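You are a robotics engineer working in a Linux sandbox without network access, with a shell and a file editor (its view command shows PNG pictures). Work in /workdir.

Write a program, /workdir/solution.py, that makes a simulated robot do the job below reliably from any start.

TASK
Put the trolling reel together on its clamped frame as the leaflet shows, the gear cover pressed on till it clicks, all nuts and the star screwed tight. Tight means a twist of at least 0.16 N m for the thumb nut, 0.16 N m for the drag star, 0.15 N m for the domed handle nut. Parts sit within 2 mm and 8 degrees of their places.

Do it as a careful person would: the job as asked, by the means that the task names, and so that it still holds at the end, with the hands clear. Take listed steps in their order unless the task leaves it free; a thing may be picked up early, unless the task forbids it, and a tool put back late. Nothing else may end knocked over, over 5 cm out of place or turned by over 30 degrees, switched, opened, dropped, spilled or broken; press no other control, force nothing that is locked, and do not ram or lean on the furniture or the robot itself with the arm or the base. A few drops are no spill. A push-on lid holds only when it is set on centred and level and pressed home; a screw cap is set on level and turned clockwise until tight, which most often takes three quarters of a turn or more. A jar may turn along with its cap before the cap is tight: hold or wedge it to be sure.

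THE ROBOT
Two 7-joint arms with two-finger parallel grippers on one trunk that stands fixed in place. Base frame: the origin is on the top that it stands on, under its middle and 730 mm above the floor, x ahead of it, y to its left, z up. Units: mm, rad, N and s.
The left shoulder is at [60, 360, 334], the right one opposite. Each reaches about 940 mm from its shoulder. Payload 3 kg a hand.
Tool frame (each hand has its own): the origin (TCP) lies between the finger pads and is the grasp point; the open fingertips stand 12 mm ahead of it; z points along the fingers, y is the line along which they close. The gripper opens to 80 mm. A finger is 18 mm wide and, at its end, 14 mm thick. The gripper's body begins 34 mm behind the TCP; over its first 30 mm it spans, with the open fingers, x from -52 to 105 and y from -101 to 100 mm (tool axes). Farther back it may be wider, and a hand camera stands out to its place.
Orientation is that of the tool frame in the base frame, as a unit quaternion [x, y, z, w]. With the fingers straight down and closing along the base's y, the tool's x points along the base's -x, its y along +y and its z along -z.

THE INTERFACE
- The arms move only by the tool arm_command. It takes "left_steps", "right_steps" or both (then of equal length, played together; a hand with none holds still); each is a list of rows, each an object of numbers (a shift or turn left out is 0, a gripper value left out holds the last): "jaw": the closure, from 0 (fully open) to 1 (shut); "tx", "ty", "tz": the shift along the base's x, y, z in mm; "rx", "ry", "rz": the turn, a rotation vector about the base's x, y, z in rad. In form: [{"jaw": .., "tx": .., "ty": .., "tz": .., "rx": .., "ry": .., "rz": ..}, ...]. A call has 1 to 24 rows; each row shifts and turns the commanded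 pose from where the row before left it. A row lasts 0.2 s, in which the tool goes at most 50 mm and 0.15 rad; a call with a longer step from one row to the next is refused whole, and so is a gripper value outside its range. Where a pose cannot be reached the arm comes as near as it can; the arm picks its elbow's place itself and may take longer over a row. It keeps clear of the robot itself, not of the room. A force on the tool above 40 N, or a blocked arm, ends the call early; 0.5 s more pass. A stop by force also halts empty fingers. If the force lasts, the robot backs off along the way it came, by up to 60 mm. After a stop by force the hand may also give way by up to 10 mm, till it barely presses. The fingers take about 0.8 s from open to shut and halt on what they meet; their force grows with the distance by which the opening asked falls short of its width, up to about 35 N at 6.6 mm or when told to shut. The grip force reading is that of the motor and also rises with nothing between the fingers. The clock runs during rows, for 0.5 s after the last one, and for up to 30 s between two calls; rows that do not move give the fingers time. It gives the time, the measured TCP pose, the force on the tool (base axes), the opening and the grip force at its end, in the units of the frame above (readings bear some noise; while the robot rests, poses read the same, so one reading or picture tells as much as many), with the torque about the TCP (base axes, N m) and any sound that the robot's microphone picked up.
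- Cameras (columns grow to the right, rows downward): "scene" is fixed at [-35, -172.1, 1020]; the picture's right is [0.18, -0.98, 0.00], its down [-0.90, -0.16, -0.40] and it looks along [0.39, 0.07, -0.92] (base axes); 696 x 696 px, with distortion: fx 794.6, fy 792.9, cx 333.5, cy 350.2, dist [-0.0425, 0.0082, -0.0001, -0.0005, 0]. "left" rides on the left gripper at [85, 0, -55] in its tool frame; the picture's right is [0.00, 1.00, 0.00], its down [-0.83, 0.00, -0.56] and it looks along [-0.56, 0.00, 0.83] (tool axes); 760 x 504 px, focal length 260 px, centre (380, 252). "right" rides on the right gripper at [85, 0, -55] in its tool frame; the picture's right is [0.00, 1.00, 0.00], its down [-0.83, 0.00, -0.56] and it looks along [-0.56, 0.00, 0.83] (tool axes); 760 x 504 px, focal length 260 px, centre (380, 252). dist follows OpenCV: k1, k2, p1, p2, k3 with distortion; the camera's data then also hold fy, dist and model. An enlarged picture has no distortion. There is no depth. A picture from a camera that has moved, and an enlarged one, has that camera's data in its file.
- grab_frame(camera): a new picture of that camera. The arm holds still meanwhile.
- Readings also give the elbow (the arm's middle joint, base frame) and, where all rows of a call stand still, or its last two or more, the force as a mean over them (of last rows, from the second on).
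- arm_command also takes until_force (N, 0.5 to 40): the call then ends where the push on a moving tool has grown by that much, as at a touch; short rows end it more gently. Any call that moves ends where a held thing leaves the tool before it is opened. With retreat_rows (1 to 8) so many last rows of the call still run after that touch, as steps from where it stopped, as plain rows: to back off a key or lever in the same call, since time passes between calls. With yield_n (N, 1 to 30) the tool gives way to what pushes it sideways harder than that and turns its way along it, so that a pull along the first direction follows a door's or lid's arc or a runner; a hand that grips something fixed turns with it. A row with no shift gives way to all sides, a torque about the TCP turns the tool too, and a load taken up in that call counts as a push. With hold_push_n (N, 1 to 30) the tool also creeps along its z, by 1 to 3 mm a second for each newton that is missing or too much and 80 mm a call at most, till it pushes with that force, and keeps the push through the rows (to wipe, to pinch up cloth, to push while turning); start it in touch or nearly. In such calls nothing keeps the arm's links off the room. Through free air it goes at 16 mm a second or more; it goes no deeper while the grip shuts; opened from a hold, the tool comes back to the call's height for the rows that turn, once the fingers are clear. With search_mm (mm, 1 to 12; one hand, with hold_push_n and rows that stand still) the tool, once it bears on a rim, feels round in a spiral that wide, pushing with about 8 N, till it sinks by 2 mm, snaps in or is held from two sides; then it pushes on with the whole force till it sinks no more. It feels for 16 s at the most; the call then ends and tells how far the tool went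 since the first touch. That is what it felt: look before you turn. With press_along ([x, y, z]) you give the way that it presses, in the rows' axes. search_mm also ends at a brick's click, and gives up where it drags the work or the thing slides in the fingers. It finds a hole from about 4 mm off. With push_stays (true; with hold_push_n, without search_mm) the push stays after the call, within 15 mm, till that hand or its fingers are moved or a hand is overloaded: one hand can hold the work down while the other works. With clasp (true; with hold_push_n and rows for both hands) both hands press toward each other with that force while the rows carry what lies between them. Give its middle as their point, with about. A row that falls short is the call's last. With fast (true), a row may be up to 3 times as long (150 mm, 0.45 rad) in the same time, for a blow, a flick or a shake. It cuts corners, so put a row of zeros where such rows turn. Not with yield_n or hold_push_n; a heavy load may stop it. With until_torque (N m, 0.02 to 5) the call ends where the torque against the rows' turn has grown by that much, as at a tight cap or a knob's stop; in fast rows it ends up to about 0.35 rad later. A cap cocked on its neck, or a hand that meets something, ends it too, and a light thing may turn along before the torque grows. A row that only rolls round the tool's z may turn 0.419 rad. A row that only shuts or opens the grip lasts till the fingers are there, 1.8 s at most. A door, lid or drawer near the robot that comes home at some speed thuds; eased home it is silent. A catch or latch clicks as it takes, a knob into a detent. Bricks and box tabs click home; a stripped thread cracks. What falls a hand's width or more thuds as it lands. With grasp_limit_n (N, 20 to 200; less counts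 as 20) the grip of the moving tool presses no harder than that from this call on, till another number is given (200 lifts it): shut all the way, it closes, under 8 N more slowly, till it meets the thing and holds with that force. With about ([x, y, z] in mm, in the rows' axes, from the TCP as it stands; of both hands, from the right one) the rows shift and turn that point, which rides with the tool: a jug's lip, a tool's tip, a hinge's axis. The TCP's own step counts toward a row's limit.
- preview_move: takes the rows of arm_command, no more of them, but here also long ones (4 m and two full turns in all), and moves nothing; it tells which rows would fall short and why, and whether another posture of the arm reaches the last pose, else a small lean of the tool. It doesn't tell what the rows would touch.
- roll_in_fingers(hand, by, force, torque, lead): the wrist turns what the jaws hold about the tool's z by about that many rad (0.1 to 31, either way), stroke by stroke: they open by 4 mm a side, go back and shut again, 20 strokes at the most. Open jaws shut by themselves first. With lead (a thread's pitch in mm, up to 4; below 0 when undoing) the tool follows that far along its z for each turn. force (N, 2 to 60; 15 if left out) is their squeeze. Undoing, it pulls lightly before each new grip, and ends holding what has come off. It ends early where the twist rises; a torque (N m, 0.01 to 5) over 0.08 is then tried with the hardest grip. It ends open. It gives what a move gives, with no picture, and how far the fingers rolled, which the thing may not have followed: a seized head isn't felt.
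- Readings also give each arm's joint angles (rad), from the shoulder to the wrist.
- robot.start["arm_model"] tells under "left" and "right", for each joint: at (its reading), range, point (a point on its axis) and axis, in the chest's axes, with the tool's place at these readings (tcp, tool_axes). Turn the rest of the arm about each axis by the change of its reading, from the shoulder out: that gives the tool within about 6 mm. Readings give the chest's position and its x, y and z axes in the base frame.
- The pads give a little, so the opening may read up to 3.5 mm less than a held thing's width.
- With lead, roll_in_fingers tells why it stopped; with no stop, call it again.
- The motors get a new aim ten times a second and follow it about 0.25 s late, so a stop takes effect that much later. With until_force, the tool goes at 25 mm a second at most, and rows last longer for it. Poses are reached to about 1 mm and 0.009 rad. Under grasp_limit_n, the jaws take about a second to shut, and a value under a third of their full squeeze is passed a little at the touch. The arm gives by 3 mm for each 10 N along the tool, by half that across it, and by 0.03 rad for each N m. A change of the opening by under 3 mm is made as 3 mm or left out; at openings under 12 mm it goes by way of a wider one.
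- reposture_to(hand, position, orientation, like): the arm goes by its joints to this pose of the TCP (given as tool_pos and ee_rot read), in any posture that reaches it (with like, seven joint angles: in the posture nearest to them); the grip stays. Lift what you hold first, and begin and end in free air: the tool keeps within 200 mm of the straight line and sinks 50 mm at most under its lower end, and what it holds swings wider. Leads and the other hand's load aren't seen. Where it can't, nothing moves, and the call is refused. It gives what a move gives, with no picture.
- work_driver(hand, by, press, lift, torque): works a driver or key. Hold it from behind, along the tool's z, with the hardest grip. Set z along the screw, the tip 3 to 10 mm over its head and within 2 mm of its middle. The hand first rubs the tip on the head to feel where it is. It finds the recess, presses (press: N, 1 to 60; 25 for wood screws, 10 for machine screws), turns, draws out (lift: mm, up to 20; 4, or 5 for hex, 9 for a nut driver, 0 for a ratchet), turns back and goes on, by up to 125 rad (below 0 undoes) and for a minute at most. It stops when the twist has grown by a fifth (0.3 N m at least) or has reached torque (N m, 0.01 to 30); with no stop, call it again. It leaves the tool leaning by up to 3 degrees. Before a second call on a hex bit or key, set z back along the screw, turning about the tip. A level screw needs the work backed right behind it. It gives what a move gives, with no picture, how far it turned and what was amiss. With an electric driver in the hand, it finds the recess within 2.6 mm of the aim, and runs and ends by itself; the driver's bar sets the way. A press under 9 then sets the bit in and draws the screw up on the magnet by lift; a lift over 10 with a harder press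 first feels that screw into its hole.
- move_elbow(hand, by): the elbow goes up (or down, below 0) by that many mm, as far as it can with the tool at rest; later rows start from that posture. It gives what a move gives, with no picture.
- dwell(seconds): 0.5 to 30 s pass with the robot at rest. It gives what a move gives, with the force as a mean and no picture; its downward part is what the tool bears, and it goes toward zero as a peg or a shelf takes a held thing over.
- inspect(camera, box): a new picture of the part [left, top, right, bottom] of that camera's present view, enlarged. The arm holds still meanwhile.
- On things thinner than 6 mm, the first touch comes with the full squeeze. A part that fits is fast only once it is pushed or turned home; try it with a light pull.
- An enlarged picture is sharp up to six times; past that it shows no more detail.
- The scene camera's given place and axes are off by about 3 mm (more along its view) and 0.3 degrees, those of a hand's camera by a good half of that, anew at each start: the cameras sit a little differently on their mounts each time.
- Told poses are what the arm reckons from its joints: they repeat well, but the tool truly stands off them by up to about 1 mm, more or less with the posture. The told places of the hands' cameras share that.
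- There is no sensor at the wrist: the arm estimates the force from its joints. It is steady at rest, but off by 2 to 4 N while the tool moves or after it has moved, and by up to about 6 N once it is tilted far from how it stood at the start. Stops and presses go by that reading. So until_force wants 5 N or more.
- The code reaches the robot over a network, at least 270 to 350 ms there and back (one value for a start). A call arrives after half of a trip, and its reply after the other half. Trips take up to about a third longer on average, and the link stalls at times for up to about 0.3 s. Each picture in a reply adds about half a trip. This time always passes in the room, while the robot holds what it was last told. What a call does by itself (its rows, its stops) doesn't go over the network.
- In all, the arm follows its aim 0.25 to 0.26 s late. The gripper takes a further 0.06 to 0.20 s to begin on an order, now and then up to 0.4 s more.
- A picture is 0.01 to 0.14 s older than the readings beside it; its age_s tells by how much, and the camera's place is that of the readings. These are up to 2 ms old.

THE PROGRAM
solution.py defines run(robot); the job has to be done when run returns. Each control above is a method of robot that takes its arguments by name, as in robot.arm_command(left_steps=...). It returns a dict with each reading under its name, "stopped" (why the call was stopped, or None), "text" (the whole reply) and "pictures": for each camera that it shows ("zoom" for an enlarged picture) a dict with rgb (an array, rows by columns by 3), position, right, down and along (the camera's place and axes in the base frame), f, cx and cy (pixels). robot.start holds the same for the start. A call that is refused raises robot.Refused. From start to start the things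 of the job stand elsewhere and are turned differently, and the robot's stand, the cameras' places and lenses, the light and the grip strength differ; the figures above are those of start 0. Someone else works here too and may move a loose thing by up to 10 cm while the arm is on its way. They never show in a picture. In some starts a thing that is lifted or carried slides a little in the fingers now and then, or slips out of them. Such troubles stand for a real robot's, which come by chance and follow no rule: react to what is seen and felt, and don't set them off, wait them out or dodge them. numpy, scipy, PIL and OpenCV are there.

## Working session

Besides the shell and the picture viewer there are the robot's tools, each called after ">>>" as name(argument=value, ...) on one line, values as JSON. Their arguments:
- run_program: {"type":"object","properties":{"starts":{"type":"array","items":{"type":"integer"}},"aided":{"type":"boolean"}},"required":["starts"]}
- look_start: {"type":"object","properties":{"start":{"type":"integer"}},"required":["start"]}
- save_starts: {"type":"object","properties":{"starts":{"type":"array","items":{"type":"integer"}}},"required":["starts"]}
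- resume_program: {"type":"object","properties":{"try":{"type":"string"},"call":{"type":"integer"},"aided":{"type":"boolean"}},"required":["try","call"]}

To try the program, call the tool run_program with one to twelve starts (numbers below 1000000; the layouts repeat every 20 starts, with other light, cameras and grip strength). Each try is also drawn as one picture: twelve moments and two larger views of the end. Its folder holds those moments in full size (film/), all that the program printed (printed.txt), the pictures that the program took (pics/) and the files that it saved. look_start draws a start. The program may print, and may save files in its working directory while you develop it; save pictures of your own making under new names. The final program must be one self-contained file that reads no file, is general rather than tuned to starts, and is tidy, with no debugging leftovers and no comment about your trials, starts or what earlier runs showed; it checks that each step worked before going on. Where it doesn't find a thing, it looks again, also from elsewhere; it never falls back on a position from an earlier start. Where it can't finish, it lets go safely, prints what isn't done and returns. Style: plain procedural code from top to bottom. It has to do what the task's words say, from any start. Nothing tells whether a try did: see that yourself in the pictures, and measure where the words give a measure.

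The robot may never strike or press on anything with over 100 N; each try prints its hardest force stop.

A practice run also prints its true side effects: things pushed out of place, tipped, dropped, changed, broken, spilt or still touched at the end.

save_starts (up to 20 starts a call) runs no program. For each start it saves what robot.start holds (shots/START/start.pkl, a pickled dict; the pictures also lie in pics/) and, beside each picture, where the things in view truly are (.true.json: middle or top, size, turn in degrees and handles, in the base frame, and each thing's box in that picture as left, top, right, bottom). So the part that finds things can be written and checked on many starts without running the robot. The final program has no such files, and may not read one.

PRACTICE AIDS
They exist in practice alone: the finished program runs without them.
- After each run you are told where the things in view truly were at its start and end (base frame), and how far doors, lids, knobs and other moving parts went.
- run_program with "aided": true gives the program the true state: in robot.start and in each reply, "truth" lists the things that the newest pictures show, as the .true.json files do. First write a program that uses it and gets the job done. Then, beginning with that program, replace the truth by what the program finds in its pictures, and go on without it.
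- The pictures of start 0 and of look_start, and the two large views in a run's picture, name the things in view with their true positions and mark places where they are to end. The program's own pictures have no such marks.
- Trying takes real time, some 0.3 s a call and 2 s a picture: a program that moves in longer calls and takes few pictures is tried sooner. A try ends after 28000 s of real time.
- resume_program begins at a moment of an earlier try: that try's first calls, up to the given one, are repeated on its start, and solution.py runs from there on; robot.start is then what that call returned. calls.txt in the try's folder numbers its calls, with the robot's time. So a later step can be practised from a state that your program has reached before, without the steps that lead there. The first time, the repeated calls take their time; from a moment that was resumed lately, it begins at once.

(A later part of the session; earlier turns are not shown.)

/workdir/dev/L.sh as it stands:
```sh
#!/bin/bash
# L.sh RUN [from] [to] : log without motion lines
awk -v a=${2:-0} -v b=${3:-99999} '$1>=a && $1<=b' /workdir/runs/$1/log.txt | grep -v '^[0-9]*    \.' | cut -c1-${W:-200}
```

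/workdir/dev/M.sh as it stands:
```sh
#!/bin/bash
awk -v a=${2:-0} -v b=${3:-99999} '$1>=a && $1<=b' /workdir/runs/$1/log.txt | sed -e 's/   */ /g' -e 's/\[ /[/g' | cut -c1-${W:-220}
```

```bash
cd /workdir; sort -n /tmp/mem.txt | tail -1; for r in 41 43 44 52 57; do tail -1 runs/022_start$r/log.txt; done; for r in 41 49; do W=250 dev/L.sh 022_start$r | grep -e seen_on -e has_slid | head -3; done; for r in 44 52 57; do W=170 dev/L.sh 022_start$r | grep -e 'seen_on_reel cover' -e 'seen_on_reel sleeve'; done; echo; t=$(grep 'has_slid cover' runs/022_start44/log.txt | tail -1 | cut -d' ' -f1); W=150 dev/M.sh 022_start44 $t $((t+22)) | cut -d' ' -f1,5-
```

```text
1880
797 END real1185 cpu224 mem290
3055 END real4753 cpu548 mem282
2108 END real3509 cpu401 mem284
2390 END real3919 cpu440 mem294
2276 END real3750 cpu398 mem290
265 has_slid foot True d[-1.1 -0.3  3.4] r[ 0.1 -0.3 -0. ] tight0.49 loose0.89 d[-1.1 -0.3  3.4] r[ 0.1 -0.3 -0. ] o3 cpu0.6
268 has_slid foot False d[ 0.2 -0.2  0.3] r[ 0. -0. -0.] tight0.90 loose0.90 d[ 0.3 -0.2  0.3] r[ 0.1 -0.   0. ] o4 cpu0.5
293 seen_on_reel foot off[ 0.1  1.2 -2.3] [290.4 -25.7  27.7] y0.5 t0.9 s0.70 next0.42 o5 reel foot[284.0, -25.0, 58.0]y-90.0t0; cpu2.2
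204 has_slid foot False d[-1.2  0.1  1. ] r[-0.5 -0.3  0.8] tight0.92 loose0.92 d[-1.6  0.1  1.3] r[-0.5 -0.3  0.7] o2 cpu0.5
228 seen_on_reel foot off[ 1.5 -1.5  2. ] [288.6 -26.8  32. ] y0.9 t0.8 s0.73 next0.50 o3 reel foot[284.0, -25.0, 58.0]y-89.0t0; cpu1.9
1652 seen_on_reel sleeve off[ 0.4  0.1 -0.9] [369.7 -23.5 111.1] y61.2 t0.9 s0.85 next0.55 o45 white spacer sleeve[370.0, -25.0, 119.0]y-127.0t0; cpu1.8
1771 seen_on_reel cover off[-0.5 -0.1  0.9] [368.7 -23.8  96.4] y-1.5 t0.4 s0.47 next0.51 o50  cpu2.4
1789 seen_on_reel cover off[ 0.5  0.  11.3] [369.8 -23.6 106.8] y2.0 t0.2 s0.52 next0.49 o51 gear cover[362.0, -25.0, 115.0]y-94.0t14; cpu2.1
1835 seen_on_reel sleeve off[ 0.2  0.2 -0. ] [371.5 -23.3 112. ] y17.7 t0.6 s0.88 next0.55 o50 white spacer sleeve[370.0, -25.0, 119.0]y14.0t0; cpu1.9
2163 seen_on_reel cover off[ 0.3  0.2 10.7] [371.6 -23.3 106.2] y2.4 t0.1 s0.42 next0.42 o58 gear cover[362.0, -25.0, 116.0]y-87.0t14; cpu2.4
1805 seen_on_reel sleeve off[-0.4 -0.4 -0.2] [368.7 -25.7 111.8] y0.8 t0.2 s0.74 next0.55 o46 white spacer sleeve[370.0, -26.0, 119.0]y173.0t0; cpu1.6
1932 seen_on_reel cover off[ 0.  -0.1 12.1] [369.2 -25.3 107.6] y0.5 t0.3 s0.45 next0.41 o51 gear cover[362.0, -26.0, 115.0]y-93.0t13; cpu2.3

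1748 [368.9 -23.5 189.3] y-11.9 t0.3 F [0.5 0.2 -0.3] Tz-0.19 w 53.5 q3 -0.53 q7 0.65 
1748 d[-0.7 -0. -0.7] r[0. 0.5 -0.3] tight0.89 loose0.90 d[-1.1 0.1 -0.5] r[-0. 0.4 -1.1] o49 cpu0.5
1750 [369.3 -23.9 182. ] y-12.4 t0.4 F [-0.2 2.4 0.8] Tz-0.21 w 53.5 q3 -0.53 q7 0.64 
1752 [369.1 -23.7 181.8] y-12.9 t0.8 F [-0.5 2.1 1.8] Tz-0.18 w 53.5 q3 -0.53 q7 0.63 
1753 [368.6 -23.9 182.7] y-12.3 t0.4 F [-0.5 1.7 -0.3] Tz-0.22 w 53.5 q3 -0.52 q7 0.64 
1758 until_for=7 [368.5 -23.7 134. ] y-12.3 t0.4 F [-1. 3. 1.9] Tz-0.13 w 53.5 q3 -0.47 q7 0.56 
1760 until_for=7 [368.3 -23.9 129.1] y-12.3 t0.6 F [-1.4 2.8 1.2] Tz-0.18 w 53.5 q3 -0.51 q7 0.54 stopped in row 5 (left hand): UF; ~ now lies
1762 [368.5 -22.8 129. ] y-12.3 t0.6 F [0.3 2.3 0.5] Tz-0.16 w 61.6 q3 -0.51 q7 0.54 
1763 [368.3 -22.9 151. ] y-12.3 t0.6 F [-0.3 1.7 -1.1] Tz-0.26 w 61.6 q3 -0.53 q7 0.58 
1765 [368.4 -22.9 150.9] y-12.3 t0.6 F [-0.2 1.8 -1.4] Tz-0.26 w 79.4 q3 -0.53 q7 0.58 
1767 [362.3 -24.8 171.3] y-29.9 t0.5 F [-0.4 3. 0.7] Tz-0.19 w 79.4 q3 -0.50 q7 0.31 
```

```bash
cd /workdir && W=230 dev/L.sh 022_start43 | grep -e SETBACK -e TRUTH -e 'take ' -e 'has_slid' | grep -v -e 'in do_step' -e 'in fetch' | sed -e 's/the commanded pose.*//' -e 's/ hover.* w/ w/' -e 's/ tight.*//' | awk '!(/has_slid/ && /False/)' | head -60
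```

```text
145   TRUTH  cpu18.7
215 SETBACK in take : the hand was stopped: stopped in row 4 (left hand): the held thing left the tool; 
270   TRUTH  cpu19.0
341 take foot w11.2/11.6 cpu1.1
348 has_slid foot True d[-0.2  0.3  5.9] r[0.  1.2 0.3]
403 take pillar w10.6/12.0 cpu0.3
405 SETBACK in put_on : the hand was stopped: stopped in row 1 (left hand): the held thing left the tool; 
457   TRUTH  cpu17.7
502 take pillar w11.2/12.0 cpu0.3
582 take pillar w11.6/12.0 cpu0.3
661 take spool w9.9/10.0 cpu0.4
750 take head plate w9.6/9.9 cpu0.3
835 take thumb nut w21.1/21.4 cpu0.4
1125 take thumb nut w21.1/21.4 cpu0.3
1129 SETBACK in put_on : the hand was stopped: stopped in row 5 (left hand): the held thing left the tool; 
1180   TRUTH  cpu14.6
1238 take thumb nut w21.1/21.4 cpu0.3
1496 SETBACK in take : the thumb nut is not in the hand as it should be
1498 SETBACK in set_aside : the hand was stopped: stopped in row 1 (left hand): the force on the tool passed its limit at 48 N (the readings are from after the stop); 
1498 SETBACK in recover : the hand was stopped: stopped in row 1 (left hand): the force on the tool passed its limit at 48 N (the readings are from after the stop); 
1544   TRUTH  cpu13.7
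1611 SETBACK in take : the thumb nut is not in the hand as it should be
1612 SETBACK in set_aside : the hand was stopped: stopped in row 1 (left hand): the force on the tool passed its limit at 44 N (the readings are from after the stop); 
1612 SETBACK in recover : the hand was stopped: stopped in row 1 (left hand): the force on the tool passed its limit at 44 N (the readings are from after the stop); 
1665   TRUTH  cpu14.4
1713 SETBACK in take : the hand was stopped: stopped in row 2 (right hand): the force on the tool changed by as much as was asked; 
1780 take thumb nut w21.1/21.4 cpu0.3
1996 SETBACK in take : the fingers met something on their way down to the main gear
2040 take main gear w42.6/44.0 cpu1.2
2106 SETBACK in take : there is no clear way for the hand
2155 take pinion w14.9/16.4 cpu1.0
2155 SETBACK in put_on : there is no clear way for the hand
2203 take pinion w14.9/16.4 cpu0.3
2270 take black washer w35.0/36.0 cpu0.3
2321 take steel washer w30.4/32.0 cpu0.3
2398 take sleeve w14.2/16.0 cpu0.9
2474 take cover w53.1/54.6 cpu0.9
2556 SETBACK in take : the star is not in the hand as it should be
2562 SETBACK in has_slid : the star is not in the hand as it should be
2562 SETBACK in set_aside : the star is not in the hand as it should be
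2562 SETBACK in recover : the star is not in the hand as it should be
2565 SETBACK in has_slid : the star is not in the hand as it should be
2565 SETBACK in set_aside : the star is not in the hand as it should be
2565 SETBACK in recover : the star is not in the hand as it should be
2568 SETBACK in has_slid : the star is not in the hand as it should be
2568 SETBACK in set_aside : the star is not in the hand as it should be
2568 SETBACK in recover : the star is not in the hand as it should be
2607   TRUTH  cpu10.1
2636 take star w46.5/44.4 cpu0.3
2770 SETBACK in screw : the fingers do not get round with the star
2770 SETBACK in
2780 SETBACK in check_seat : the star is not on its seat
2822   TRUTH  cpu11.1
2873   TRUTH  cpu11.3
2896 SETBACK in examine : the star is not where it was seen
2940   TRUTH  cpu12.2
2988   TRUTH  cpu11.0
3036   TRUTH  cpu9.5
```

```bash
cd /workdir && for a in "205 215" "400 406" "1122 1130" "1480 1499" "1705 1714" "1985 1997"; do W=175 dev/M.sh 022_start43 $a | grep -v -e SETBACK -e best| cut -d' ' -f1,3,5- | sed 's/q3.*q7 [-0-9.]*//'; echo; done;  W=140 dev/L.sh 022_start43 | grep -e 'examine foot' -e 'examine pillar' -e 'examine thumb' -e 'plan_for thumb' -e 'plan_for pillar' | sed 's/{.*//' | uniq -f1
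```

```text
206 l [442.7 -210. 80. ] y155.2 t0.5 F [-0.6 -0.7 -1.3] Tz0.13 w 26.4  left OOR: row 1
207 l [442.6 -211.1 80.2] y154.7 t0.4 F [-0.4 -0.7 -1. ] Tz0.02 w 26.4  
208 l [443.5 -209.9 80.2] y154.7 t0.5 F [-0.3 -0.1 -0.8] Tz0.07 w 26.4  
209 l [443. -211.1 79.8] y155.2 t0.1 F [-0.5 -0.7 -1. ] Tz0.19 w 26.4  
212 l until_for=7 [442.6 -210.7 53.3] y154.7 t0.1 F [0.5 0.3 -0.1] Tz0.09 w 26.4  
213 l [442.7 -210.4 52.6] y154.7 t0.4 F [0. 0.5 -1.1] Tz0.10 w 11.2  
215 l until_for=20 [442.2 -210.2 81.6] y154.7 t0.4 F [-0.7 0.3 -1.5] Tz-0.04 w 0.0  stopped in row 4 (left hand): the held thing left the tool; ~ is now 

401 l [414.4 -100.7 59.3] y-69.5 t0.5 F [-0.3 1. -0.2] Tz0.06 w 10.6  
403 l until_for=20 [414. -100.6 88.3] y-69.5 t0.5 F [0.9 0.5 -0.6] Tz0.07 w 10.6  
403 pillar all0.85 d[0.1 -0.1 -0. ] w10.6/12.0 cpu0.3
405 l [414.3 -100.4 110.7] y-69.5 t0.2 F [-0.2 0. -0.6] Tz0.01 w 0.0  stopped in row 1 (left hand): the held thing left the tool; ~ is now the measured o
406 l [414. -100.5 110.3] y-69.6 t0.2 F [0. 0.1 -0.4] Tz0.03 w 7.9  

1122 l until_for=7 [441.6 28.1 19.6] y-27.5 t0.3 F [-0.6 0.7 -0.7] Tz0.01 w 36.3  
1123 l [441.6 28.3 19.5] y-27.5 t0.2 F [-0.5 0.2 -0.7] Tz-0.01 w 21.1  
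1125 l until_for=20 [441.8 27.8 43.2] y-27.5 t0.2 F [-1.5 0.1 -0.4] Tz-0.04 w 21.1  
1125 thumb hover0.80 all0.76 d[-0.1 0.1 0.2] w21.1/21.4 cpu0.3
1128 l [441.8 28.1 146.3] y-27.5 t0.2 F [-0.8 0.8 -1. ] Tz0.07 w 21.1  
1129 l [372.9 -140.2 146.4] y-16.8 t0.4 F [-0.8 1. -1.2] Tz-0.11 w 0.0  heard: thud | stopped in row 5 (left hand): the held thing left the tool; ~ is now

1480 l [421.6 -103.1 110.6] y-30.0 t15.1 F [0.7 0.6 -0.5] Tz-0.10 w 36.3  
1483 l [402.8 -92.5 109.8] y28.9 t0.4 F [-0.7 -0.3 -0.3] Tz0.13 w 36.3  
1484 l [402.2 -91.5 47.6] y28.7 t0.4 F [-0.3 1. 0.3] Tz0.03 w 36.3  
1486 l [403.3 -91.4 46.5] y28.2 t0.4 F [0.2 1.3 0.5] Tz0.05 w 36.3  
1487 l [401.6 -92.1 46.6] y28.7 t0.3 F [0.3 0.5 -0.3] Tz-0.05 w 36.3  
1488 l [403.1 -91.7 47.6] y28.2 t0.4 F [-0.6 0.6 -0.3] Tz-0.04 w 36.3  
1490 l until_for=7 [402.8 -91.2 22.6] y28.2 t0.4 F [-0.2 0.2 -0.5] Tz0.28 w 36.3  
1496 l [405. -94.9 22.6] y28.1 t0.6 F [6.8 -11. -5.9] Tz-0.05 w 23.8  
1498 l [405.1 -95. 22.5] y27.9 t0.5 F [-0.6 0.4 -0.5] Tz-0.04 w 33.7  stopped in row 1 (left hand): the force on the tool passed its limit at 48 N (the re
1499 l [405.2 -95. 22.4] y27.9 t0.5 F [-0.5 0.4 -0.4] Tz-0.08 w 41.6  

1705 r until_for=7 [405.3 -94.6 25.2] y29.6 t20.5 F [-1.2 -0.1 0.7] Tz0.17 w 36.3  
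1711 r [405.4 -95. 25.2] y29.5 t20.3 F [1.4 -2.8 -0.3] Tz0.18 w 22.4  
1713 r until_for=20 [405.4 -94.1 30.3] y29.6 t20.0 F [-4.8 0.4 12.5] Tz0.23 w 20.8  stopped in row 2 (right hand): UF; ~ now lies on the row's line, as fa
1714 r [404.4 -94.3 35. ] y29.5 t20.2 F [-2.4 1.2 -1.5] Tz0.28 w 20.8  

1990 r [331.1 -552.2 79.4] y-60.3 t0.3 F [-0.6 1.5 -0.7] Tz0.28 w 57.8  
1991 r [329.6 -548.2 51.7] y-43.3 t9.8 F [-2.4 1. 0.5] Tz0.31 w 57.8  
1992 r [330.8 -549.5 53. ] y-37.5 t10.0 F [-2.9 2.2 -0.9] Tz0.25 w 57.8  
1994 r [330.2 -547.9 53. ] y-37.4 t10.2 F [-1.4 0.7 -0.3] Tz0.21 w 57.8  
1994 r [330.2 -549.7 51.9] y-37.1 t9.6 F [-4. -0.1 0.2] Tz0.05 w 57.8  
1996 r until_for=7 [330.6 -548.5 46.5] y-37.4 t9.3 F [-2.1 0.6 0.1] Tz0.33 w 57.8  stopped in row 3 (right hand): UF; ~ now lies on the row's line, as f
1997 r [330.2 -548.2 46.7] y-37.2 t9.3 F [-2.8 2.1 -0.9] Tz0.18 w 65.7  

192 examine foot [ 442.9 -210.5    0.1] y-115.0 t0.2 
319 examine foot [ 442.3 -209.1    0.2] y-114.7 t0.2 
374 plan_for pillar left yaw0 pitch0 open26 cost2.6 spotNone cpu3.9
387 examine pillar [ 414.2 -101.1    8.1] y4.9 t0.1 
387 plan_for pillar left yaw285 pitch0 open26 cost2.6 spotNone cpu3.4
457 plan_for pillar right yaw30 pitch0 open26 cost3.1 spotNone cpu4.6
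483 examine pillar [ 414.4 -101.8    8.1] y1.2 t0.1 
483 plan_for pillar right yaw90 pitch0 open26 cost2.6 spotNone cpu4.7
529 plan_for pillar left yaw60 pitch0 open26 cost4.0 spotNone cpu4.0
562 examine pillar [414.1 -36.1   7.8] y2.5 t0.1 
562 plan_for pillar left yaw30 pitch0 open26 cost2.8 spotNone cpu4.8
781 plan_for thumb nut left yaw0 pitch0 open36 cost4.0 spotNone cpu3.0
813 examine thumb nut [511.  -14.5   8.2] y-3.2 t0.0 
813 plan_for thumb nut left yaw0 pitch0 open36 cost2.8 spotNone cpu3.0
1092 plan_for thumb nut left yaw345 pitch0 open36 cost2.7 spotNone cpu3.1
1107 examine thumb nut [441.9  27.8  -0.2] y2.9 t0.0 
1107 plan_for thumb nut left yaw330 pitch0 open36 cost2.7 spotNone cpu3.1
1180 plan_for thumb nut left yaw0 pitch0 open36 cost4.4 spotNone cpu2.4
1219 examine thumb nut [128.2 -75.2  -0.1] y0.7 t0.0 
1219 plan_for thumb nut left yaw0 pitch0 open36 cost3.8 spotNone cpu2.5
1440 plan_for thumb nut left yaw30 pitch0 open36 cost3.9 spotNone cpu2.5
1469 examine thumb nut [402.6 -91.5   8.4] y-1.3 t0.0 
1469 plan_for thumb nut left yaw30 pitch0 open36 cost3.1 spotNone cpu2.4
1544 plan_for thumb nut left yaw225 pitch0 open36 cost4.0 spotNone cpu2.4
1583 examine thumb nut [402.4 -95.4   8. ] y-0.3 t0.0 
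1583 plan_for thumb nut left yaw225 pitch0 open36 cost3.5 spotNone cpu2.6
1665 plan_for thumb nut right yaw30 pitch20 open36 cost6.3 spotNone cpu2.4
1685 examine thumb nut [402.4 -95.9   8.9] y-0.3 t0.0 
1685 plan_for thumb nut right yaw30 pitch20 open36 cost6.4 spotNone cpu2.6
1727 plan_for thumb nut left yaw345 pitch0 open36 cost4.0 spotNone cpu2.8
1761 examine thumb nut [379.3 -36.2   7.7] y-0.4 t0.0 
1761 plan_for thumb nut left yaw345 pitch0 open36 cost2.8 spotNone cpu2.6
```

```bash
cd /workdir && for a in "2546 2557" "2629 2637" "2752 2771"; do W=175 dev/M.sh 022_start43 $a | grep -v -e SETBACK -e best| cut -d' ' -f1,3,5- | sed 's/q3.*q7 [-0-9.]*//'; echo; done | cut -c1-130;  W=140 dev/L.sh 022_start43 2500 2790| grep -e 'examine star' -e 'plan_for star' -e 'seen_on_reel star' | uniq -f1; python3 - <<'E'
import re,glob
for f in sorted(glob.glob('/workdir/runs/022_*/log.txt')):
    L=open(f).read().split('\n');out=[]
    for i,l in enumerate(L):
        if 'until_tor' in l:
            n=L[i+1];t=lambda s:float(re.search(r'Tz(\S+)',s).group(1));y=lambda s:re.search(r' y(\S+)',s).group(1)
            if 'Tz' in n and abs(float(y(n))-float(y(l)))<3: out.append('%d%s'%(round(100*(t(l)-t(n))),'s'*('stopped' in l)))
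        if ' screw ' in l and 'felt' in l: print(f[-15:-8],' '.join(l.split()[2:-1]),'|',' '.join(out));out=[]
E
```

```text
2549 r [336.2 -471.3 79.9] y120.2 t15.2 F [-0.4 0. -0.7] Tz0.23 w 57.8  
2551 r [330.3 -461.4 52.7] y149.7 t10.0 F [-0.2 1.9 -0.5] Tz0.30 w 57.8  
2552 r [330.1 -461.4 52.5] y150.3 t10.0 F [-0.9 1.9 -0.2] Tz0.26 w 57.8  
2554 r until_for=7 [330.5 -461.6 29.2] y149.7 t10.1 F [-0.3 3.3 -2.2] Tz0.47 w 57.8  
2556 r [330.4 -461.6 29.2] y149.7 t10.1 F [-0.3 3.2 -2.1] Tz0.47 w 46.9  

2629 r [402.2 -463.5 46.7] y-21.7 t9.6 F [-2.9 2.3 0.2] Tz0.26 w 57.8  
2632 r until_for=7 [402.6 -463.8 22.2] y-21.8 t10.1 F [-2.3 0.3 -1.1] Tz0.12 w 57.8  
2634 r [402.5 -463.8 22.3] y-21.8 t10.1 F [-2.3 0.4 -0.9] Tz0.11 w 46.5  
2636 r until_for=20 [402.2 -463.3 46.1] y-21.8 t10.0 F [-0.8 1.7 -2.1] Tz0.09 w 46.5  
2636 star all0.81 d[0. 0.2 0.2] w46.5/44.4 cpu0.3

2753 r until_tor=0.5 [370. -224.9 142.5] y-90.1 t0.1 F [1. 4.5 -0.1] Tz0.23 w 44.6  
2755 r [370. -224.9 142.5] y-90.2 t0.2 F [-0.2 0.5 -0.4] Tz0.18 w 62.4  
2761 r [369.2 -226.1 142.9] y96.5 t0.3 F [-1.8 0.6 2.1] Tz0.11 w 62.4  
2764 r [368.9 -226. 142.6] y-150.0 t0.4 F [-0.2 0.6 -1.2] Tz0.16 w 62.4  
2769 r until_tor=0.5 [361.7 -213.9 142. ] y127.5 t0.4 F [-3.8 7.1 0.6] Tz0.55 w 30.7  stopped in row 14 (right hand): the force on
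2770 r [361.4 -213.8 141.8] y126.9 t0.4 F [-2.5 1.9 0.2] Tz0.19 w 61.7  
2771 r [361.4 -213.8 141.8] y126.9 t0.4 F [-2.4 1.9 0.2] Tz0.19 w 69.6  

2516 plan_for star right yaw60 pitch10 open58 cost5.4 spotNone cpu0.7
2545 examine star [ 329.3 -461.    14.2] y30.1 t0.1 {'star': 0.85} o64 cpu2.1
2545 plan_for star right yaw120 pitch-10 open58 cost4.4 spotNone cpu0.7
2607 plan_for star right yaw240 pitch10 open58 cost4.7 spotNone cpu0.8
2622 examine star [ 401.6 -463.4    7.5] y38.2 t0.0 {'star': 0.83} o66 cpu2.1
2622 plan_for star right yaw300 pitch10 open58 cost4.4 spotNone cpu0.8
2668 seen_on_reel star off[0.7 0.1 0.1] [ 369.8 -226.3  134.1] y90.2 t0.3 s0.86 next0.39 o68 drag star[371.0, -225.0, 139.0]y-90.0t0; cpu3.1
2780 seen_on_reel star off[0.7 0.2 3.2] [ 369.7 -226.2  137.2] y98.1 t0.4 s0.38 next0.37 o69  cpu3.1
start43 thumb nut left pitch0 sweep110 turns6.2 felt=2 | 1 -8 -5 -11 -3 12 6 22 16 1
start43 thumb nut left pitch0 sweep110 turns0.6 felt=3 | 9 2 -3 17 14 16
start43 thumb nut right pitch0 sweep110 turns6.2 felt=3 | 9 8 18 13 5 16
start43 thumb nut left pitch0 sweep110 turns6.2 felt=3 | 21 11 13 25
start44 thumb nut right pitch0 sweep120 turns6.2 felt=3 | 8 11 17 1 6 16 1 8 13
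start44 thumb nut right pitch0 sweep115 turns6.2 felt=3 | 12 15 13 22
start44 thumb nut left pitch0 sweep115 turns6.2 felt=2 | 3 8 16 11 9 8 8 12 14 8
start44 thumb nut left pitch0 sweep110 turns0.3 felt=3 | 18 14 11 17
start52 thumb nut left pitch0 sweep120 turns6.2 felt=4 | 21 25 14 25
start52 thumb nut right pitch0 sweep115 turns6.2 felt=1 | -19 2 4 12 -2 21 -10 0 0 6
start52 thumb nut right pitch0 sweep110 turns0.0 felt=3 | 2 -4 8 -12 19 -1 9 27 14
start52 thumb nut left pitch0 sweep115 turns6.2 felt=3 | 2 10 7 8 3 16 9 15 15
start57 thumb nut right pitch0 sweep120 turns6.2 felt=3 | 18 5 -12 15 6 17
start57 thumb nut right pitch0 sweep110 turns6.2 felt=0 | 6 2 3 5 -19 -6 -9 3 0 2
start57 thumb nut right pitch0 sweep110 turns0.9 felt=0 | 7 2 1 9 3 3 0 -1 5 1 11
start57 thumb nut left pitch0 sweep110 turns6.2 felt=3 | 19 32 1 18
```

```bash
cd /workdir; ls; ls dev dev/src; wc -l dev/src/*
```

```text
dev
pics
runs
shots
solution.py
start0
v
dev:
L.sh
M.sh
V.py
build.sh
e1.py
e2.py
e3.py
e4.py
e5.py
e6.py
e7.py
e8.py
lib0.py
lib1.py
lint.py
mock.py
mont.py
probe_show.py
src
survey1.py
survey2.py
t1.py
t10.py
t11.py
t12.py
t13.py
t14.py
t15.py
t16.py
t17.py
t18.py
t19.py
t2.py
t20.py
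t21.py
t22.py
t3.py
t4.py
t5.py
t6.py
t7.py
t8.py
t9.py
vt.py
x_probe.py
zdev.py

dev/src:
a_head.py
b_shapes.py
b_smap.py
c_find.py
c_fit.py
d_arm.py
e_plan.py
f_look.py
g_job.py
   73 dev/src/a_head.py
  127 dev/src/b_shapes.py
   49 dev/src/b_smap.py
  218 dev/src/c_find.py
  103 dev/src/c_fit.py
  301 dev/src/d_arm.py
  209 dev/src/e_plan.py
  137 dev/src/f_look.py
  289 dev/src/g_job.py
 1506 total
```

```bash
cd /workdir; cat dev/src/a_head.py dev/src/b_shapes.py dev/src/b_smap.py
```

```text
"""Puts the trolling reel together on its clamped frame, in the order of the leaflet.

Every part is found by laying the edges of its model over pictures from the hand's camera. A part that lies
badly is first stood upright on a free spot. Each part is looked at again before it is gripped, while it is held
and after it is put on. Lengths are in mm, angles in rad, poses are 4 x 4 matrices in the base frame.
"""
from itertools import product
from types import SimpleNamespace

import cv2
import numpy as np
from scipy.spatial.transform import Rotation

job = SimpleNamespace()  # what is known so far: readings, the frame's pose, the parts and the obstacle maps
DEG = np.pi / 180


class Setback(Exception):
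    """A step did not work out."""


# ---------------------------------------------------------------------------------------------------- poses

def shift(x=0.0, y=0.0, z=0.0):
    pose = np.eye(4)
    pose[:3, 3] = x, y, z
    return pose


def turn(x=0.0, y=0.0, z=0.0):
    """The pose of a turn by the rotation vector (x, y, z)."""
    pose = np.eye(4)
    pose[:3, :3] = cv2.Rodrigues(np.array([x, y, z], float))[0]
    return pose


def placed(pose, points):
    return np.asarray(points, float) @ pose[:3, :3].T + pose[:3, 3]


def inverse(pose):
    return np.linalg.inv(pose)


def difference(start, goal):
    """The shift and the rotation vector that lead from one pose to another."""
    return goal[:3, 3] - start[:3, 3], Rotation.from_matrix(goal[:3, :3] @ start[:3, :3].T).as_rotvec()


def yaw_of(pose):
    return np.arctan2(-pose[0, 1], pose[1, 1])


def norm(vectors):
    return np.linalg.norm(vectors, axis=-1)


def unit(vectors):
    return vectors / np.maximum(norm(vectors), 1e-9)[..., None]


def wrapped(angle, period=2 * np.pi):
    return (angle + period / 2) % period - period / 2


def grid(*axes):
    return np.stack(np.meshgrid(*axes, indexing="ij"), -1).reshape(-1, len(axes)).astype(float)


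def downward(yaw, pitch=0.0):
    """The tool pointing down, pitched about its closing line. A pitch above zero lifts the camera's side."""
    return turn(z=yaw) @ turn(y=np.pi + pitch)



# ---------------------------------------------------------------------------------------------------- shapes

def circle(radius, x=0.0, y=0.0):
    angles = np.linspace(0, 2 * np.pi, 4 * int(np.clip(radius, 5, 20)), endpoint=False)
    return np.c_[x + radius * np.cos(angles), y + radius * np.sin(angles)]


def oblong(left, right, front, back):
    return np.array([[left, front], [right, front], [right, back], [left, back]], float)


def repeated(corners, count):
    """An outline made of the same corners all the way round."""
    return np.vstack([np.dot(corners, turn(z=-2 * np.pi * step / count)[:2, :2]) for step in range(count)])


def hull(*outlines):
    return cv2.convexHull(np.vstack(outlines).astype(np.float32))[:, 0].astype(float)


def prism(low, high, *outlines, pose=np.eye(4)):
    """A block between two heights, with its edges and points on its skin. Outlines after the first are holes."""
    box = np.array([[*outlines[0].min(0), low], [*outlines[0].max(0), high]])
    mask = np.zeros((4 * np.ptp(box, axis=0)[:2] + 2).astype(int), np.uint8)
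    cv2.fillPoly(mask, [np.rint(4 * (outline - box[0, :2]))[:, ::-1].astype(np.int32) for outline in outlines], 1)
    up, edges = np.array([0, 0, 1.0]), []  # a piece of edge is its middle, its run and the normals of its two faces
    spacing = np.clip(np.ptp(box, axis=0).max() / 16, 1.5, 4)
    for number, outline in enumerate(outlines):
        corners = np.c_[outline, np.zeros(len(outline))]
        sides = np.roll(corners, -1, 0) - corners
        normals = unit(np.cross(sides, up)) * (-1 if number else 1)
        for corner, side, normal, previous in zip(corners, sides, normals, np.roll(normals, 1, 0)):
            for start, run, other in ((low, side, -up), (high, side, up), (low, (high - low) * up, previous)):
                count = max(1, round(norm(run) / spacing))
                edges += [[corner + start * up + (piece + 0.5) * run / count, run / count, normal, other] for piece in range(count)]
    edges = np.array(edges) @ pose[:3, :3].T
    edges[:, 0] += pose[:3, 3]
    faces = grid(*[np.arange(1, size, 8) for size in mask.shape]).astype(int)
    faces = faces[mask[tuple(faces.T)] > 0] / 4 + box[0, :2]
    skin = [edges[:, 0]] + [placed(pose, np.c_[faces, np.full(len(faces), z)]) for z in (low, high)]
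    return SimpleNamespace(edges=edges, skin=np.vstack(skin), box=box, into=inverse(pose),
                           mask=cv2.erode(mask, np.ones((3, 3)), borderValue=0))


def thinned(points, spacing):
    return points[np.unique(np.rint(points / spacing), axis=0, return_index=True)[1]]


def solid(*prisms):
    skin = thinned(np.vstack([block.skin for block in prisms]), 1.5)
    middle = (skin.min(0) + skin.max(0)) / 2
    return SimpleNamespace(prisms=prisms, edges=np.vstack([block.edges for block in prisms]), skin=skin,
                           middle=middle, radius=norm(skin - middle).max())


def hidden(shape, points, eye):
    """Which of the points the shape hides from the eye, all in the shape's own frame."""
    covered = np.zeros(len(points), bool)
    for block in shape.prisms:
        starts = placed(block.into, points)
        rays = placed(block.into, eye) - starts + 1e-6
        reach = (block.box[:, None] + [[[0.2]], [[-0.2]]] - starts) / rays
        enter, leave = reach.min(0).max(1).clip(0), reach.max(0).min(1).clip(None, 1)
        hit = enter < leave
        if hit.any():
            inside = starts[hit, :2] + rays[hit, :2] * np.linspace(enter[hit], leave[hit], 9)[..., None]
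            index = np.rint(4 * (inside - block.box[0, :2])).astype(int)
            covered[hit] |= block.mask[index[..., 0], index[..., 1]].any(0)
    return covered


def seen_edges(shape, eye):
    """The shape's creases and outlines that show from the eye."""
    points, _, first, second = shape.edges.transpose(1, 0, 2)
    facing = [((eye - points) * normal).sum(1) > 0 for normal in (first, second)]
    edges = shape.edges[np.where((first * second).sum(1) < 0.85, facing[0] | facing[1], facing[0] ^ facing[1])]
    return edges[~hidden(shape, edges[:, 0], eye)]


# Each part has its origin under its hole and is turned as in the finished reel.
RODS = [(-51.0, 0.0), (8.86, 50.23), (8.86, -50.23)]
SHAFT = (30.0, 0.0)
BLADE = np.array([(15, 19), (34, 24), (34, 32), (15, 37), (-15, 37), (-34, 32), (-34, 24), (-15, 19)], float)
SIDEWAYS = turn(z=np.pi / 2) @ turn(x=np.pi / 2)
SHAPES = {
    "stand": solid(prism(0, 22, oblong(-80, 80, -80, 80)), prism(22, 30, circle(57), circle(5.3))),
    "frame": solid(prism(29.9, 30, circle(55.8), circle(5.3)),
                   *[prism(30, 104.6, circle(2.5, *rod)) for rod in RODS],
                   *[prism(30, 37, circle(2, -51, y)) for y in (-11, 11)]),
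    "foot": solid(prism(0, 56, oblong(-5.8, 5.8, -17, 17), circle(2.9), circle(2.4, 0, 11), circle(2.4, 0, -11)),
                  prism(20, 36, oblong(-13.3, -5.8, -12, 12)), prism(-16.3, -13.3, BLADE, pose=SIDEWAYS)),
    "pillar": solid(prism(0, 56, circle(6), circle(2.9))),
    "spool": solid(prism(0, 10, circle(5)), prism(10.5, 12, circle(43)), prism(12, 59, circle(38.5)),
                   prism(59, 61, circle(43)), prism(61, 63, circle(9)), prism(63, 91, circle(5))),
    "head plate": solid(prism(3, 5, circle(60)), prism(0, 8, circle(55.8), circle(5.3), *[circle(2.9, *rod) for rod in RODS]),
                        prism(8, 9.5, circle(9, *SHAFT)),
                        prism(9.5, 54, circle(5, *SHAFT)), prism(54, 70, circle(3.1, *SHAFT))),
    "thumb nut": solid(prism(0, 4.2, circle(7)), prism(4.2, 14, circle(10.7), circle(2.9))),
    "main gear": solid(prism(0, 10, circle(22), circle(5.3))),
    "pinion": solid(prism(0, 14, circle(8.2), circle(5.3))),
    "black washer": solid(prism(0.4, 2.2, circle(18), circle(5.5))),
    "steel washer": solid(prism(0, 2.5, circle(16), circle(5.5))),
    "sleeve": solid(prism(0, 16, circle(8), circle(5.3))),
    "cover": solid(prism(0, 24, hull(circle(27.3), circle(14, -30)), circle(8.5))),
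    "star": solid(prism(0, 10, repeated([(10.8, -6), (25.5, -3), (28, 0), (25.5, 3)], 6), circle(5.3))),
    "handle": solid(prism(0, 5, hull(circle(8, 0, 48), circle(8, 0, -48)), oblong(-3.4, 3.4, -3.4, 3.4)),
                    *[prism(9, 26.5, circle(8.7, 0, y)) for y in (-48, 48)]),
    "domed nut": solid(prism(0, 13.5, circle(10.7))),
}
COUNTS = {"pillar": 2, "thumb nut": 3}
TEETH = {  # the number of teeth and the toothed face
    "main gear": (42, solid(prism(9.9, 10, repeated([(21, -0.9), (22.7, -0.45), (22.7, 0.45), (21, 0.9)], 42), circle(5.3)))),
    "pinion": (14, solid(prism(13.9, 14, repeated([(7.2, -0.95), (9, -0.5), (9, 0.5), (7.2, 0.95)], 14), circle(5.3)))),
}
# The turn about its own axis after which a part looks the same again, and the turns that lay it on its side.
PERIODS = {"stand": 90, "foot": 360, "head plate": 360, "cover": 360, "star": 60, "handle": 180}
LYING = {"foot": (90, -90), "handle": (90,), "pillar": (90,), "thumb nut": (90,), "pinion": (90,), "sleeve": (90,),
         "domed nut": (90,)}
# How each part looks: from and to which warmth (red against blue), and from and to which brightness.
BRASS, BLACK, PALE = (0.5, 1, 0, 256), (-1, 0.35, 0, 70), (-1, 0.35, 75, 256)
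TINTS = {"stand": (0.15, 1, 0, 256), "thumb nut": BRASS, "main gear": BRASS, "star": BRASS, "head plate": BRASS, "cover": BLACK, "black washer": BLACK,
         "steel washer": PALE, "sleeve": PALE, "domed nut": (-1, 0.4, 0, 256), "pinion": (-1, 0.35, 0, 256),
         "handle": (-1, 0.45, 0, 110), "foot": (-1, 0.5, 0, 190), "pillar": (-1, 0.6, 0, 256), "spool": (-1, 1, 0, 256)}
DARK_SPOTS = {"foot": [(0, y, 55) for y in (-11, 0, 11)], "pillar": [(0, 0, 55)], "thumb nut": [(0, 0, 13)],
              "pinion": [(0, 0, 12)], "handle": [(0, -48, 18), (0, 48, 18)]}


# ---------------------------------------------------------------------------------------------------- the workplace

MAP_CORNER, MAP_CELL, MAP_SHAPE = np.array([-300, -1200]), 2.0, (650, 1200)
# The furniture round the frame, in the frame's axes: left, right, front, back and height of each block.
FURNITURE = [(-140, 172, 102, 225, 8), (-140, 170, -353, -91, 8), (-140, 172, 302, 900, 8),  # boards
             (-130, 150, 318, 900, 40), (-10, 900, -900, -405, 180),  # the neighbour's things and the bench
             (-80, 80, -80, 80, 22), (-122, -92, -131, -123, 16), (-122, -92, -207, -199, 16)]  # frame's base, ribs
# Round fixtures: place, radius and height of the pegs, the spool's stand and the frame's clamps.
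PEGS = [(-10, -235, 4, 26), (-10, -322, 4, 26), (10, 125, 4, 28), (10, 190, 4, 28), (145, 165, 3, 20), (75, 125, 3, 20),
        (75, 190, 3, 20), (110, -305, 20, 20), *[(x, y, 16, 42) for x in (-49, 49) for y in (-49, 49)]]
LEAFLETS = [(-276, 150), (440, 900)]  # each leans away from its foot, between two sides
LEAFLET_FOOT, LEAFLET_SLOPE, LEAFLET_TOP = 184, 1.73, 275


def cells(points):
    index = np.rint((points[..., :2] - MAP_CORNER) / MAP_CELL).astype(int)
    return index[..., 0].clip(0, MAP_SHAPE[0] - 1), index[..., 1].clip(0, MAP_SHAPE[1] - 1)


def widened(heights, margin):
    size = 2 * round(margin / MAP_CELL) + 1
    return cv2.dilate(heights, cv2.getStructuringElement(cv2.MORPH_ELLIPSE, (size, size)))


def map_spots():
    return (MAP_CORNER + MAP_CELL * grid(*map(np.arange, MAP_SHAPE))).reshape(*MAP_SHAPE, 2)


def robot_map():
    """The height of the robot's own post, mast and feet, and of the scene camera where that stands low."""
    spots, camera = map_spots(), job.robot.start["pictures"]["scene"]["position"]
    x, y = spots[..., 0], np.abs(spots[..., 1])
    return np.select([(x < -10) & (y < 30), (norm(spots - camera[:2]) < 100) & (camera[2] < 750),
                      (np.hypot(x - 60, y - 360) < 88) | ((x < 50) & (np.abs(y - 360) < 98)),
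                      (norm(spots) < 35) | ((np.abs(x) < 72) & (y < 27)), norm(spots) < 52], [900, 900, 420, 108, 52]).astype(np.float32)


def fixture_map(pegs):
    """The height of all that stands fixed: the robot and the furniture round the frame."""
    x, y = np.moveaxis((map_spots() - job.frame[:2, 3]) @ job.frame[:2, :2], 2, 0)
    blocks = [(height, (x > left) & (x < right) & (y > front) & (y < back)) for left, right, front, back, height in FURNITURE]
    blocks += [(height, np.hypot(x - peg_x, y - peg_y) < radius) for peg_x, peg_y, radius, height in pegs]
    blocks += [(np.minimum((x - LEAFLET_FOOT) * LEAFLET_SLOPE, LEAFLET_TOP), (y > front) & (y < back)) for front, back in LEAFLETS]
    heights = robot_map()
    for height, where in blocks:
        np.maximum(heights, height * where, out=heights, casting="unsafe")
    return heights
```

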